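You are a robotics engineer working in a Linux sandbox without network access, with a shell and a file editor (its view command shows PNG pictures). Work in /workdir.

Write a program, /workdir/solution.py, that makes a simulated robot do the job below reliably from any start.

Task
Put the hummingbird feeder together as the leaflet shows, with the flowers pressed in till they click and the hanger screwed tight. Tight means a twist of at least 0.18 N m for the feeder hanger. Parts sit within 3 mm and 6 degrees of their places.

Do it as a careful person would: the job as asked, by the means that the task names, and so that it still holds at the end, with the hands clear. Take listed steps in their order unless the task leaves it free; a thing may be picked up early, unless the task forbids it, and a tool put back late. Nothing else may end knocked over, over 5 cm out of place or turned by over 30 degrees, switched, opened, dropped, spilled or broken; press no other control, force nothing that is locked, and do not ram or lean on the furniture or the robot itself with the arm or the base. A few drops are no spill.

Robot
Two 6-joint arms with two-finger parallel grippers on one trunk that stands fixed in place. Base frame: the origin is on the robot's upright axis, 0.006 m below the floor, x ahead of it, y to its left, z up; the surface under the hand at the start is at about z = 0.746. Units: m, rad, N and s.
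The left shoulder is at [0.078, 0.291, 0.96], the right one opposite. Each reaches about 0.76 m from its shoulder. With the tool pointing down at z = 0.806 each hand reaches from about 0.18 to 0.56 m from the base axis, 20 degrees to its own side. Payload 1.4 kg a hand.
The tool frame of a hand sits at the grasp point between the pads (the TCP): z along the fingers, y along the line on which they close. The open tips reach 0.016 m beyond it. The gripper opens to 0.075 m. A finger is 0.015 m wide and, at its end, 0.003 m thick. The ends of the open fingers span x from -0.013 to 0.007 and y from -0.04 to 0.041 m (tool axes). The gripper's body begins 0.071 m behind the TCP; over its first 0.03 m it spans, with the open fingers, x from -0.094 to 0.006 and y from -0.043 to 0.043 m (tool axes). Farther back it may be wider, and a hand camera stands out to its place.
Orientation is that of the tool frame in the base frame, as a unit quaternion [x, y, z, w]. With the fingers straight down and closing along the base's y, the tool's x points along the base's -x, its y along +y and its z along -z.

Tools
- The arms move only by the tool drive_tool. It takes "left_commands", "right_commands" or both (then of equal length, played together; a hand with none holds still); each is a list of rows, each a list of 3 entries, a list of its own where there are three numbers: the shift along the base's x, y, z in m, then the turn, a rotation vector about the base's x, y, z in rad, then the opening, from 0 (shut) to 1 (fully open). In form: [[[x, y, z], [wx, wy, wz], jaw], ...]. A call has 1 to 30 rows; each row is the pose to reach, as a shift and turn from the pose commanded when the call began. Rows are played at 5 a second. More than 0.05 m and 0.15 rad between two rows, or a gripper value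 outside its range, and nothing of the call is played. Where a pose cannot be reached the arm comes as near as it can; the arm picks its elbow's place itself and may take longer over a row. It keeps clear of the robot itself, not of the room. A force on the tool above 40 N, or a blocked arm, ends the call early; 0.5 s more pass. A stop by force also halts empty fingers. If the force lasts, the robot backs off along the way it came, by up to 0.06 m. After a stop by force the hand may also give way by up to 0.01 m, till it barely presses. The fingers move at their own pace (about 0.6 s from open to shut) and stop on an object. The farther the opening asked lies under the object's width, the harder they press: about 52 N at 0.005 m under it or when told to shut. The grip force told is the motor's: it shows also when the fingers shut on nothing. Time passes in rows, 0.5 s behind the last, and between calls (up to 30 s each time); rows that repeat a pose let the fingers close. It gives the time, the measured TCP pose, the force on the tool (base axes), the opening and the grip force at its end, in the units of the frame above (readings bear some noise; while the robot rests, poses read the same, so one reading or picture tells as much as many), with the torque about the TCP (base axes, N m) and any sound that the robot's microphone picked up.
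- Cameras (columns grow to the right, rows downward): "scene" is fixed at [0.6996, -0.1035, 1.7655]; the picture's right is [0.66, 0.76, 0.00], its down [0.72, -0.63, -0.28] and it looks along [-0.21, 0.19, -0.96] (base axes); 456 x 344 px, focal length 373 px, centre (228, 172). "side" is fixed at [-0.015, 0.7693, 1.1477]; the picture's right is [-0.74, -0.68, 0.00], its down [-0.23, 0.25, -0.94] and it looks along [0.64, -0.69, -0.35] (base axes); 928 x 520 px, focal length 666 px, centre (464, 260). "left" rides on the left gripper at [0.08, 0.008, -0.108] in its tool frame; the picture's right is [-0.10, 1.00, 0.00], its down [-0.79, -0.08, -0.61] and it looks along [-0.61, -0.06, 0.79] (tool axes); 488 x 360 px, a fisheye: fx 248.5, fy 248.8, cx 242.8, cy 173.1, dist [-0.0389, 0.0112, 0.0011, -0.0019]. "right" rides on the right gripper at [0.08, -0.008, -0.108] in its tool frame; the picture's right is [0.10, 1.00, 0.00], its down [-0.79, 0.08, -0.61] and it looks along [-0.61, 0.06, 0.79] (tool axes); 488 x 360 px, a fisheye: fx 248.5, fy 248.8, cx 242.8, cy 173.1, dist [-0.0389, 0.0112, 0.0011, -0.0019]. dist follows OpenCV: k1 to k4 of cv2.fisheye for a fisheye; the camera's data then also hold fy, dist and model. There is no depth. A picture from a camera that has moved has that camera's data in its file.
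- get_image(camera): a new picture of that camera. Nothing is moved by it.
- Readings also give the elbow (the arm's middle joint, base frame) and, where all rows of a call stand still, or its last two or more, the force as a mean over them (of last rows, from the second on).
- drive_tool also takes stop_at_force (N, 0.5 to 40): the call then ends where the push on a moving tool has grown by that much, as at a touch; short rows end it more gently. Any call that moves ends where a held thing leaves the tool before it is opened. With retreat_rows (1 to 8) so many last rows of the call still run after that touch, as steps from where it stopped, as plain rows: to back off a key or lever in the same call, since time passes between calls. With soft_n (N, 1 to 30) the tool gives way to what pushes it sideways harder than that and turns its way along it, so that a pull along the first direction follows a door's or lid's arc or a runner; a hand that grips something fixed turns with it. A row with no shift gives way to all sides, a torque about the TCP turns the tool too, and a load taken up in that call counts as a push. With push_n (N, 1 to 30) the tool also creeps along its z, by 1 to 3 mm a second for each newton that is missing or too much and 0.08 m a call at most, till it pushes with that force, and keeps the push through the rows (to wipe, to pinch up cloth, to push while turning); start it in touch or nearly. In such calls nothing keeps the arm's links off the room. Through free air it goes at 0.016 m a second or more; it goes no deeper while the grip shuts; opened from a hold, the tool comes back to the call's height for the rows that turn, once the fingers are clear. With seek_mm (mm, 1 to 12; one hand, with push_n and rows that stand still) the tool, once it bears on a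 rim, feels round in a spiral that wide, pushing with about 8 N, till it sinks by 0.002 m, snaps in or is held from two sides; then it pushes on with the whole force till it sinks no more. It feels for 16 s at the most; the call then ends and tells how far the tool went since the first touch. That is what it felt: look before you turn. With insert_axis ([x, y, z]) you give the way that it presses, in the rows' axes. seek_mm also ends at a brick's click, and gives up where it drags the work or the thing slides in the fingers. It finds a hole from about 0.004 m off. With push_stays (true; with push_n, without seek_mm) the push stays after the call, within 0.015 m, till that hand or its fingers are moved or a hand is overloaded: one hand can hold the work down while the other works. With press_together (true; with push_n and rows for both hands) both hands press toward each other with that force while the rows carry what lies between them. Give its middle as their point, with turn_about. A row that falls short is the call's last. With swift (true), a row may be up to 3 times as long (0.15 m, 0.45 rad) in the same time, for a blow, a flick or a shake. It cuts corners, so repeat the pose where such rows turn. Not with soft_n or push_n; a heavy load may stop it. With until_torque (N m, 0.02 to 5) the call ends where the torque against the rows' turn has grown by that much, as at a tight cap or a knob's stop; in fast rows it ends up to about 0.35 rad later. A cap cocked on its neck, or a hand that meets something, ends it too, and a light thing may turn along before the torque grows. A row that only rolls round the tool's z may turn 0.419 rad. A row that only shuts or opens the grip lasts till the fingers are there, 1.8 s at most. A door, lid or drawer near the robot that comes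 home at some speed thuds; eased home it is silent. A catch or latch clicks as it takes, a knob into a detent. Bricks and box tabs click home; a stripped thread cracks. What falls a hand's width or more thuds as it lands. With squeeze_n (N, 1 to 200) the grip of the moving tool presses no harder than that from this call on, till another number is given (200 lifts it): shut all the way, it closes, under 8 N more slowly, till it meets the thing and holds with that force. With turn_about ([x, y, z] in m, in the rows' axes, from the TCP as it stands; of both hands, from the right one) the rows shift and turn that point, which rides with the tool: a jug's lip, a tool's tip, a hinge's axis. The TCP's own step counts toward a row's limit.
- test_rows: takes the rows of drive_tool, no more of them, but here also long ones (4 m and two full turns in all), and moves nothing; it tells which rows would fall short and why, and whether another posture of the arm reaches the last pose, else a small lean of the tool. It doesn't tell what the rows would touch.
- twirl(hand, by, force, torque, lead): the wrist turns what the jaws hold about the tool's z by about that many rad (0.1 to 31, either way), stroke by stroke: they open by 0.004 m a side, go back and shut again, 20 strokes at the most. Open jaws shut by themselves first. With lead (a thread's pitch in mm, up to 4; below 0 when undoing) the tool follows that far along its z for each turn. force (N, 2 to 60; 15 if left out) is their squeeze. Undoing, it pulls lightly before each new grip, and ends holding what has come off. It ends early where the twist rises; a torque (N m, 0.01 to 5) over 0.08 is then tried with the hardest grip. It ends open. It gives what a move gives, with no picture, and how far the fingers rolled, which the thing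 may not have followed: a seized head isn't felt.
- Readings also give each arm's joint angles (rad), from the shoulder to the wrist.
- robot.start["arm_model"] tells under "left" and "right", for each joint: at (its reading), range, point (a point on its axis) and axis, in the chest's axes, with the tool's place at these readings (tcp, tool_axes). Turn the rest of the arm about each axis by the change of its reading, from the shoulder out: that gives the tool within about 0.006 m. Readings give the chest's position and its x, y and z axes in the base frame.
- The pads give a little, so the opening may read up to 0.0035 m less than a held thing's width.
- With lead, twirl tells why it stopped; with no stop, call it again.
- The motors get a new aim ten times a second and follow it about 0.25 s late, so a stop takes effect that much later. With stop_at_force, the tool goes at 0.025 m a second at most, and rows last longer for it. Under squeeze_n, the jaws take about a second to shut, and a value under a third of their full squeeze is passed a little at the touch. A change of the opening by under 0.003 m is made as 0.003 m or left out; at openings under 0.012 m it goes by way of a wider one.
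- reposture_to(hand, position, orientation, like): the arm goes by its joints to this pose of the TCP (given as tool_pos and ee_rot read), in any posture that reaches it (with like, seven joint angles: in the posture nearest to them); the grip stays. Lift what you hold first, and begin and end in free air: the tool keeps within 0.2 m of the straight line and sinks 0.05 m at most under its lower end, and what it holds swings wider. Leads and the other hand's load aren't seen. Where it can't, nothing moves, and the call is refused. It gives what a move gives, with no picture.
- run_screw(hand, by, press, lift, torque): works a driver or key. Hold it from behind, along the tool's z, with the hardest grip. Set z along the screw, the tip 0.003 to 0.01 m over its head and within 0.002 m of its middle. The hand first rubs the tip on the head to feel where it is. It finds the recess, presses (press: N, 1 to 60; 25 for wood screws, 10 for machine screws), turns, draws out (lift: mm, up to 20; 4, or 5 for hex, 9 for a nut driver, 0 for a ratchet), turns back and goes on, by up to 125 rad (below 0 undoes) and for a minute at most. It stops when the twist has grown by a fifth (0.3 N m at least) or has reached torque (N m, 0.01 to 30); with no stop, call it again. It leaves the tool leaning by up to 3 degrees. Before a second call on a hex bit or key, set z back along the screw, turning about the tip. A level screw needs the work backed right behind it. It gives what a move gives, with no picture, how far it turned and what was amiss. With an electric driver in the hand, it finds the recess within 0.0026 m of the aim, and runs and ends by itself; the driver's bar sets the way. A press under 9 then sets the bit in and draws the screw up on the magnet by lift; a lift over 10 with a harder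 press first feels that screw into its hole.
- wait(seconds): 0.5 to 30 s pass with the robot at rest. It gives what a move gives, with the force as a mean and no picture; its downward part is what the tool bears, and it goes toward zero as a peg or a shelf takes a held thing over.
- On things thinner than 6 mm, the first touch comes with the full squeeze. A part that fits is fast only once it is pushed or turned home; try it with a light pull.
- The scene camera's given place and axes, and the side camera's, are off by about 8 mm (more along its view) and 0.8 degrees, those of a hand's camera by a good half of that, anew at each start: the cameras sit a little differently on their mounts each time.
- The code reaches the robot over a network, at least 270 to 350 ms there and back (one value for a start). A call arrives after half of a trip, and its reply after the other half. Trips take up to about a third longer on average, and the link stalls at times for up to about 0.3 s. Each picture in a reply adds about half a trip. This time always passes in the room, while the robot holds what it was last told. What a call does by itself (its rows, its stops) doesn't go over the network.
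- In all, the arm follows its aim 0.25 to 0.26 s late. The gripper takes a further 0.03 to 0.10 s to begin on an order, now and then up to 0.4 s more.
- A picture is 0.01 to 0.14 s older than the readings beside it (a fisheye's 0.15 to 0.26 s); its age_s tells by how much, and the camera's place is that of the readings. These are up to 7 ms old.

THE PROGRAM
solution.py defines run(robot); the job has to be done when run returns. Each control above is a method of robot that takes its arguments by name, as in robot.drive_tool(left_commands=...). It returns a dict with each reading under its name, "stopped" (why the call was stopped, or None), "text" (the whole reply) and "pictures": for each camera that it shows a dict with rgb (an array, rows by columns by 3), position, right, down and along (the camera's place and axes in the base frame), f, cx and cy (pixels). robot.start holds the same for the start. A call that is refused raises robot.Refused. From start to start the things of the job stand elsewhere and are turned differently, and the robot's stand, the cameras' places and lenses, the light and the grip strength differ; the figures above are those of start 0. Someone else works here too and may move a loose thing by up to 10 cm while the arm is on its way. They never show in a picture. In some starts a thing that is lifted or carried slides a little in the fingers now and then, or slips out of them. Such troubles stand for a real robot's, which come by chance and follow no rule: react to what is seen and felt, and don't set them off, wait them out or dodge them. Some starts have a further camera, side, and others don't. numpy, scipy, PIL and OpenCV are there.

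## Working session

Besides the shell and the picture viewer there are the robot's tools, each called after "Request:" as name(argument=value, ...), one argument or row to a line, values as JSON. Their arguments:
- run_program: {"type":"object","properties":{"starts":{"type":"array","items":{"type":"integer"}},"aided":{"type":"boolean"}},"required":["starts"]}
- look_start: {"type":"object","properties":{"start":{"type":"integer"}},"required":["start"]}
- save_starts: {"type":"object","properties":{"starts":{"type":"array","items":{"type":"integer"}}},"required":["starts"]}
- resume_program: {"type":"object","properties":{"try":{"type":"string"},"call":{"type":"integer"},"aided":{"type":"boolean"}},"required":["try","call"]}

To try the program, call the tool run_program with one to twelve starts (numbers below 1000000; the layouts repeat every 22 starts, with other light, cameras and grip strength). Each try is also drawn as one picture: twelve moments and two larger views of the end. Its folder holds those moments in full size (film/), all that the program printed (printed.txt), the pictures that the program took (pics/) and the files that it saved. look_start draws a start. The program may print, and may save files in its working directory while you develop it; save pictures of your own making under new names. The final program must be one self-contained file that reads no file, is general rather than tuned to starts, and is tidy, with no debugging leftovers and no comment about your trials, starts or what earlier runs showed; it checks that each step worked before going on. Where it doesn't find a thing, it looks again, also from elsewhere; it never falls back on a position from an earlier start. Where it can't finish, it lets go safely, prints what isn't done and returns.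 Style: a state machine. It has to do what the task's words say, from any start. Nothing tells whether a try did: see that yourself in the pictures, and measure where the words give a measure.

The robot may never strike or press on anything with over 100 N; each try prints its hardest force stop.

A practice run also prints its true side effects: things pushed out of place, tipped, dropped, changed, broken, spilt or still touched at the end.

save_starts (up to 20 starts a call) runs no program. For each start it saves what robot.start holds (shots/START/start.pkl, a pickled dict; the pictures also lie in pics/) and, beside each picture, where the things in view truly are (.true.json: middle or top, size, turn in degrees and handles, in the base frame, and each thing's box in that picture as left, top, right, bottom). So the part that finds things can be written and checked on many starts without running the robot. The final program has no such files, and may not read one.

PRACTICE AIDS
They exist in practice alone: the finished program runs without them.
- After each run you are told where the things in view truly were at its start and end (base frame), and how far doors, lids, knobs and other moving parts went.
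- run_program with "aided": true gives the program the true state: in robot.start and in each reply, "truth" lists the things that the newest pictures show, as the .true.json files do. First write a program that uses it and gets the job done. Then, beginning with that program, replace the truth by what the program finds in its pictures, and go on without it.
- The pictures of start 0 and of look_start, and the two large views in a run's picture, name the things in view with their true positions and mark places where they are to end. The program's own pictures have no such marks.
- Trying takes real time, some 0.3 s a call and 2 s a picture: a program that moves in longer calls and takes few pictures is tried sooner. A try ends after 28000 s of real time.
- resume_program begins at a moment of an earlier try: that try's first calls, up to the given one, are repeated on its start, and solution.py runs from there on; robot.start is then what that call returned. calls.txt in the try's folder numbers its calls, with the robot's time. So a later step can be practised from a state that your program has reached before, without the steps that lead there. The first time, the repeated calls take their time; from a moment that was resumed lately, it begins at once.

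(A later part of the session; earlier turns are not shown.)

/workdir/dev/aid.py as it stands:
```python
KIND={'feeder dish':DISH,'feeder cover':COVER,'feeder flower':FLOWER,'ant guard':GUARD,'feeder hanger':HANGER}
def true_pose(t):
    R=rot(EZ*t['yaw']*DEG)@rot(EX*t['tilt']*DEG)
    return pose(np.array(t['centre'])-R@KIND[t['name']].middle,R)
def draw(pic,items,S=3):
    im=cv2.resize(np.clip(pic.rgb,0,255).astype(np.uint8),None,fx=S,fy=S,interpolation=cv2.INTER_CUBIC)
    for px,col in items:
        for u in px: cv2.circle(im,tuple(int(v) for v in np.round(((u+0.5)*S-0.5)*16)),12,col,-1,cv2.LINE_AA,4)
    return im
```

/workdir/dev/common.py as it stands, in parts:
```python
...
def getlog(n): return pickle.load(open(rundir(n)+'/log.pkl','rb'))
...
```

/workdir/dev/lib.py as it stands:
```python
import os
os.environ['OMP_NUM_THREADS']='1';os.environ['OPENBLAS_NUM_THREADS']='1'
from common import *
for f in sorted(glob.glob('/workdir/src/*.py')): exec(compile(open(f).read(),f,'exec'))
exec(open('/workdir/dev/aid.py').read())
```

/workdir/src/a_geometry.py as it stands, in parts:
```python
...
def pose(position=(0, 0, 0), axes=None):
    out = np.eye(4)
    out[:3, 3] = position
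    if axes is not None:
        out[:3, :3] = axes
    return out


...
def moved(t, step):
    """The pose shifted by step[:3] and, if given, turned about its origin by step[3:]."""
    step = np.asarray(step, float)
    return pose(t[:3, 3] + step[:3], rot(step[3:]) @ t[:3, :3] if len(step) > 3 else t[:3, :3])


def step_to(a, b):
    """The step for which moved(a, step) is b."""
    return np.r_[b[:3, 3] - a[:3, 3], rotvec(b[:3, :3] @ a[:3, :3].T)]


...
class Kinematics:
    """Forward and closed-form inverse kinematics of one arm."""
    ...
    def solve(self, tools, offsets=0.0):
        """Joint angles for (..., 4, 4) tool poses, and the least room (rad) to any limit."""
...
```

Request:
run_program(
  starts=[0,1,2,3],
  aided=true,
)

```text
start 0: the program ran to its end; ended at 196 s after 162 calls; force stops 0; side effects: none; picture: runs/008_start0/film.png
truly, at the start (base frame, m): feeder dish middle [0.564, 0.196, 0.787], turned 179.0 degrees; feeder cover middle [0.413, 0.407, 0.762], turned -171.0 degrees; ant guard middle [0.691, 0.015, 0.754], turned 79.0 degrees; feeder flower middle [0.54, 0.05, 0.758], turned 109.0 degrees; feeder flower middle [0.574, -0.005, 0.758], turned 52.0 degrees; feeder flower middle [0.377, -0.046, 0.758], turned -145.0 degrees; feeder flower middle [0.529, -0.257, 0.758], turned 62.0 degrees; feeder flower middle [0.404, -0.225, 0.758], turned -165.0 degrees; feeder hanger middle [0.384, 0.131, 0.756], turned 11.0 degrees
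truly, at the end (base frame, m): feeder dish middle [0.564, 0.196, 0.787], turned 179.0 degrees; feeder cover middle [0.413, 0.407, 0.762], turned -171.0 degrees; ant guard middle [0.691, 0.015, 0.754], turned 79.0 degrees; feeder flower middle [0.54, 0.05, 0.758], turned 109.0 degrees; feeder flower middle [0.574, -0.005, 0.758], turned 52.0 degrees; feeder flower middle [0.377, -0.046, 0.758], turned -145.0 degrees; feeder flower middle [0.529, -0.257, 0.758], turned 62.0 degrees; feeder flower middle [0.404, -0.225, 0.758], turned -165.0 degrees; feeder hanger middle [0.384, 0.131, 0.756], turned 11.0 degrees; leaflet middle [0.851, 0.259, 0.879], turned -90.0 degrees

start 1: the program ran to its end; ended at 190 s after 162 calls; force stops 0; side effects: none; picture: runs/008_start1/film.png
truly, at the start (base frame, m): feeder dish middle [0.477, 0.077, 0.772], turned -88.0 degrees; feeder cover middle [0.49, 0.303, 0.747], turned -60.0 degrees; ant guard middle [0.425, -0.314, 0.74], turned -163.0 degrees; feeder flower middle [0.697, -0.206, 0.743], turned -32.0 degrees; feeder flower middle [0.57, -0.054, 0.743], turned -128.0 degrees; feeder flower middle [0.645, -0.03, 0.743], turned 26.0 degrees; feeder flower middle [0.65, -0.097, 0.743], turned 143.0 degrees; feeder flower middle [0.384, -0.239, 0.743], turned -129.0 degrees; feeder hanger middle [0.405, -0.104, 0.741], turned -45.0 degrees
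truly, at the end (base frame, m): feeder dish middle [0.477, 0.077, 0.772], turned -88.0 degrees; feeder cover middle [0.49, 0.303, 0.747], turned -60.0 degrees; ant guard middle [0.425, -0.314, 0.74], turned -163.0 degrees; feeder flower middle [0.697, -0.206, 0.743], turned -32.0 degrees; feeder flower middle [0.57, -0.054, 0.743], turned -128.0 degrees; feeder flower middle [0.645, -0.03, 0.743], turned 26.0 degrees; feeder flower middle [0.65, -0.097, 0.743], turned 143.0 degrees; feeder flower middle [0.384, -0.239, 0.743], turned -129.0 degrees; feeder hanger middle [0.405, -0.104, 0.741], turned -45.0 degrees; leaflet middle [0.799, 0.133, 0.864], turned -78.0 degrees

start 2: the program ran to its end; ended at 267 s after 86 calls; force stops 0; side effects: none; picture: runs/008_start2/film.png
truly, at the start (base frame, m): feeder dish middle [0.49, -0.049, 0.781], turned 84.0 degrees; feeder cover middle [0.557, 0.22, 0.756], turned -96.0 degrees; ant guard middle [0.575, -0.434, 0.748], turned 156.0 degrees; feeder flower middle [0.518, -0.185, 0.752], turned -112.0 degrees; feeder flower middle [0.433, -0.416, 0.752], turned 87.0 degrees; feeder flower middle [0.744, -0.135, 0.752], turned -86.0 degrees; feeder flower middle [0.361, -0.205, 0.752], turned -26.0 degrees; feeder flower middle [0.746, -0.068, 0.752], turned -141.0 degrees; feeder hanger middle [0.598, -0.282, 0.75], turned -10.0 degrees
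truly, at the end (base frame, m): feeder dish middle [0.49, -0.049, 0.781], turned 84.0 degrees; feeder cover middle [0.557, 0.22, 0.756], turned -96.0 degrees; ant guard middle [0.575, -0.434, 0.748], turned 156.0 degrees; feeder flower middle [0.518, -0.185, 0.752], turned -112.0 degrees; feeder flower middle [0.433, -0.416, 0.752], turned 87.0 degrees; feeder flower middle [0.744, -0.135, 0.752], turned -86.0 degrees; feeder flower middle [0.361, -0.205, 0.752], turned -26.0 degrees; feeder flower middle [0.746, -0.068, 0.752], turned -141.0 degrees; feeder hanger middle [0.598, -0.282, 0.75], turned -10.0 degrees

start 3: the program ran to its end; ended at 264 s after 86 calls; force stops 0; side effects: none; picture: runs/008_start3/film.png
truly, at the start (base frame, m): feeder dish middle [0.613, 0.114, 0.775], turned -156.0 degrees; feeder cover middle [0.552, 0.355, 0.75], turned 151.0 degrees; ant guard middle [0.456, -0.103, 0.742], turned -103.0 degrees; feeder flower middle [0.576, -0.043, 0.746], turned 48.0 degrees; feeder flower middle [0.469, -0.222, 0.746], turned -140.0 degrees; feeder flower middle [0.403, 0.128, 0.746], turned 46.0 degrees; feeder flower middle [0.371, 0.061, 0.746], turned -66.0 degrees; feeder flower middle [0.453, 0.062, 0.746], turned -76.0 degrees; feeder hanger middle [0.664, -0.259, 0.743], turned -120.0 degrees
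truly, at the end (base frame, m): feeder dish middle [0.613, 0.114, 0.775], turned -156.0 degrees; feeder cover middle [0.552, 0.355, 0.75], turned 151.0 degrees; ant guard middle [0.456, -0.103, 0.742], turned -103.0 degrees; feeder flower middle [0.576, -0.043, 0.746], turned 48.0 degrees; feeder flower middle [0.469, -0.222, 0.746], turned -140.0 degrees; feeder flower middle [0.403, 0.128, 0.746], turned 46.0 degrees; feeder flower middle [0.371, 0.061, 0.746], turned -66.0 degrees; feeder flower middle [0.453, 0.062, 0.746], turned -76.0 degrees; feeder hanger middle [0.664, -0.259, 0.743], turned -120.0 degrees; leaflet middle [0.891, 0.014, 0.867], turned -88.0 degrees
```

```bash
cd /workdir/dev && cat > fr2.py <<'E'
from lib import *
h='left'
def rd(r): return pose(r[h+'_tool_pos'],Rotation.from_quat(r[h+'_ee_rot']).as_matrix())
for s in range(4):
    L=getlog(f'008_start{s}'); st=L[0][2]; K=Kinematics(st,h); cmd=rd(st); D=[]
    for name,k,r in L[1:]:
        if name=='drive_tool' and h+'_commands' not in k: continue
        if name=='drive_tool': a,b,_=k[h+'_commands'][-1]; cmd=moved(cmd,np.r_[a,b])
        D.append((K.solve(cmd)[0]*1e3,np.array(r[h+'_joint angles'])[K.USED]*1e3,step_to(cmd,rd(r))[:3]*1e3))
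    print('start',s)
    if s<2:
        for i,j in enumerate((2,3,1,4,0)):
            d=D[i*32:i*32+33]
            print('J',j+1,'cmd',' '.join('%3.0f'%(x[0][j]-d[0][0][j]) for x in d)); print('    q  ',' '.join('%3.0f'%(x[1][j]-d[0][0][j]) for x in d))
    else:
        for i in range(14):
            with np.printoptions(formatter={'float':lambda v:'%4.1f'%v}): print(*[x[2] for x in D[1+i*6:7+i*6]])
E
python3 fr2.py
```

```text
start 0
J 3 cmd   0   3   6   9  12  15  18  21  24  27  24  21  18  15  12   9   6   3   0  -3  -6  -9  -6  -3   0   3   6   9 -21   9 -21   9   9
    q    -2   3   7   9  12  16  24  26  31  33  33  31  23  17  16  12  12   5   5  -2  -4  -9  -9  -4  -0   5   7  10 -14  10 -12   9   9
J 4 cmd   0   3   6   9  12  15  18  21  24  27  24  21  18  15  12   9   6   3   0  -3  -6  -9  -6  -3   0   3   6   9 -21   9 -21   9   9
    q    -2  -2   3   5   5   9  16  16  16  21  21  16  16  16   7   7   7   7  -0  -0  -0  -9 -11 -11 -11  -0  -0  -0 -14  -0 -18   7   5
J 2 cmd   0   3   6   9  12  15  18  21  24  27  24  21  18  15  12   9   6   3  -0  -3  -6  -9  -6  -3  -0   3   6   9 -21   9 -21   9   9
    q    -0  -0  -0   1   8   8   8  12  20  19  20  20  20  19  19  14  15  10  10   5   1   1   1  -0  -0  -0  -0   1 -13   1 -16   1  -0
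J 5 cmd   0   3   6   9  12  15  18  21  24  27  24  21  18  15  12   9   6   3   0  -3  -6  -9  -6  -3   0   3   6   9 -21   9 -21   9   9
    q    -0   1   1  10  10  10  19  17  17  26  26  26  21  21  15  17  14  10  12   1   3  -6  -6  -4   1  -0  -0   8 -18   7 -14   1   1
J 1 cmd   0   3   6   9  12  15  18  21  24  27  24  21  18  15  12   9   6   3   0  -3  -6  -9  -6  -3   0   3   6   9 -21   9 -21   9   9
    q     1   4   6   8  13  13  18  20  25  27  24  24  22  20  17  13  10  10   4   1  -3  -4  -4  -3   1   3   4   6 -15   8 -18   8   6
start 1
J 3 cmd   0   3   6   9  12  15  18  21  24  27  24  21  18  15  12   9   6   3  -0  -3  -6  -9  -6  -3  -0   3   6   9 -21   9 -21   9   9
    q    -1  -1   3   4  13  15  17  17  29  25  22  24  13  11   3   1  -4  -6  -4  -9 -15 -15 -15  -8   1   3   3   4 -20   8 -25  11  11
J 4 cmd   0   3   6   9  12  15  18  21  24  27  24  21  18  15  12   9   6   3  -0  -3  -6  -9  -6  -3   0   3   6   9 -21   9 -21   9   9
    q    -2  -2   9   7   7   7  19  19  19  19  19  21  24  12  12  12   9  10   7   7   2  -9  -9 -12  -7   5   5   5 -16  -4 -14  14  14
J 2 cmd   0   3   6   9  12  15  18  21  24  27  24  21  18  15  12   9   6   3   0  -3  -6  -9  -6  -3   0   3   6   9 -21   9 -21   9   9
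    q     2   2   2   4   4   9  13  13  18  20  20  18  20  18  20  18  16  16   4   6   6   6   4   6   4   4   6   4 -12  -1 -15   4   2
J 5 cmd   0   3   6   9  12  15  18  21  24  27  24  21  18  15  12   9   6   3   0  -3  -6  -9  -6  -3   0   3   6   9 -21   9 -21   9   9
    q    -0  -0   4   2   2  16  14  16  25  23  23  23  16  16  18   7   7   7   7   4  -5  -5  -5  -5  -2  -2  -2   5 -14   4 -17   4   2
J 1 cmd   0   3   6   9  12  15  18  21  24  27  24  21  18  15  12   9   6   3   0  -3  -6  -9  -6  -3   0   3   6   9 -21   9 -21   9   9
    q    -1   1   2   6   9  13  16  20  23  25  23  22  18  18  15  11   8   6   4  -1  -5  -5  -3  -6  -1  -1   4   6 -18   6 -18   6   6
start 2
[-0.6  0.6 -2.2] [ 0.2 -0.0  2.6] [ 0.6  0.4  4.1] [-1.2 -0.6 -0.2] [-1.0 -0.1 -0.5] [-0.9  0.3 -0.3]
[ 0.4  0.1  1.4] [ 0.9 -1.6  2.9] [ 1.5 -0.5  2.2] [-1.8  0.4 -1.7] [-0.7  0.2 -2.2] [-0.7  0.2 -2.2]
[-2.1 -0.6  0.3] [ 0.7 -0.1  3.0] [ 0.9 -0.5  3.3] [-0.7 -0.3 -0.0] [ 0.4 -1.1  1.0] [ 0.4 -0.5  0.9]
[ 1.5 -0.4  0.1] [ 0.6 -0.5  1.3] [ 0.7  0.0  1.8] [-1.5 -0.2 -1.2] [-0.7 -0.1 -0.9] [-0.7 -0.1 -0.9]
[ 0.3 -0.5 -0.2] [ 0.5 -0.3  1.5] [ 0.3 -0.1  1.3] [-0.6  0.7 -0.9] [-0.8  0.9 -1.1] [-0.7  1.2 -1.0]
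[ 0.9  0.5  1.0] [ 0.4 -1.1  2.8] [-0.6 -0.9  2.1] [-1.0 -1.1 -0.2] [-0.7 -0.8 -1.5] [-0.7 -0.8 -1.5]
[ 0.2 -1.0 -0.3] [ 0.3 -0.1  2.9] [ 1.4 -0.2  1.3] [-0.2 -0.0 -1.9] [-0.0 -0.6 -1.3] [-0.0 -0.6 -1.2]
[-0.3  0.7  0.6] [-0.4 -0.3  2.0] [ 1.4 -0.9  3.5] [ 0.6 -0.7  0.5] [-1.0 -1.0 -1.7] [-1.0 -1.0 -1.7]
[-0.8 -1.3 -1.7] [ 0.7 -0.2  2.9] [ 0.6 -0.1  3.7] [-0.2 -0.3 -0.9] [ 0.1  0.5 -1.5] [ 0.1  0.5 -1.5]
[ 1.6 -0.3 -1.5] [ 0.5 -1.6  2.6] [ 0.5 -0.3  2.3] [-1.1 -0.5 -0.9] [ 0.4  0.1 -0.7] [ 0.4 -0.1 -0.6]
[-0.5 -0.5  0.4] [-0.1 -0.6  1.5] [ 0.1 -0.8  3.4] [-1.1 -0.4 -1.3] [-1.6 -0.9 -0.9] [-1.6 -0.9 -0.9]
[ 0.4 -0.3  0.1] [ 0.2 -1.4  1.3] [ 0.8 -0.4  2.5] [ 0.1 -0.0 -0.9] [-1.0 -0.9 -0.2] [-0.9 -0.7 -0.0]
[ 2.0 -0.2 -1.1] [ 0.5 -0.1  2.4] [ 0.2 -0.8  2.0] [-0.0 -0.1 -1.3] [-0.1 -0.4  0.1] [-0.1 -0.5  0.2]
[-0.6  0.7 -0.3] [ 0.2 -0.7  2.2] [ 0.1  0.4  2.6] [ 0.7 -0.2 -1.5] [ 0.3 -0.2 -1.1] [ 0.3 -0.2 -1.1]
start 3
[ 0.2  1.4  0.8] [ 0.8  0.7  3.1] [ 0.8  0.6  3.6] [ 0.7  0.4  0.8] [-0.6 -0.3 -3.1] [-0.6 -0.4 -2.9]
[ 0.1  2.2  1.6] [ 0.6 -1.5  2.5] [ 0.6 -0.8  1.7] [-0.9 -0.2 -2.1] [ 0.5  0.1  1.4] [ 0.5 -0.2  1.6]
[-1.4 -0.2  3.0] [-0.2 -0.2  4.6] [ 0.2  0.1  3.1] [-0.7 -0.2 -1.0] [-0.2  0.2  1.2] [-0.2  0.1  1.5]
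[ 0.2  0.8 -3.5] [ 1.0 -1.2  3.0] [ 0.6 -1.1  1.3] [-0.7 -0.1  0.6] [-1.9  0.3 -2.8] [-1.9  0.3 -2.7]
[-0.9 -0.3 -3.3] [ 1.1 -0.8  3.8] [-0.0 -0.3  2.5] [-0.8 -0.5 -1.0] [-0.9  0.4 -0.9] [-0.9  0.1 -0.9]
[-0.4  0.4  1.8] [-0.0 -1.3  2.9] [-0.0 -2.3  1.8] [-1.3 -0.3 -2.8] [-0.3  0.4 -1.2] [-0.3  0.2 -0.9]
[ 0.0 -1.5  2.0] [ 0.8 -0.6  3.5] [ 1.7 -0.2  4.7] [ 0.3 -0.6 -1.7] [-1.5 -0.6 -3.5] [-1.5 -0.6 -3.4]
[ 0.3  1.2  2.2] [ 0.0 -0.9  2.2] [ 1.1 -0.6  4.2] [-0.7  0.6 -0.8] [-0.3 -1.5 -0.5] [-0.2 -0.7  0.0]
[-1.0 -1.0 -5.0] [ 0.2  0.2  2.2] [ 0.9 -0.8  3.8] [ 0.1 -0.4 -0.6] [-1.0 -0.3 -3.1] [-1.0 -0.4 -3.1]
[-1.6  1.0 -4.5] [-1.0 -1.8  1.5] [ 0.5 -0.5  3.3] [-0.7  0.0  0.8] [-0.3  0.8 -2.1] [-0.3  0.8 -2.0]
[ 0.3 -1.6  0.4] [ 0.9 -1.7  2.4] [ 0.4 -0.3  1.5] [-1.5  0.1 -1.5] [-0.9 -1.2 -2.5] [-0.8 -0.7 -2.3]
[ 0.3 -1.1  2.6] [ 0.7 -0.6  2.5] [-1.1 -0.6 -1.1] [-0.9 -0.3 -0.5] [-0.0 -1.5 -1.2] [ 0.2 -0.3 -0.6]
[-0.3  1.6 -3.4] [ 0.1  0.7  1.7] [ 0.5  0.3  2.4] [ 0.0  0.2 -0.5] [-0.1  0.2 -2.6] [-0.1  0.2 -2.5]
[ 0.1  1.0  2.3] [ 0.3  0.2 -0.4] [-0.1 -0.4  0.8] [ 0.1 -0.7 -1.2] [-1.0 -1.0 -1.3] [-0.9 -0.7 -1.0]
```

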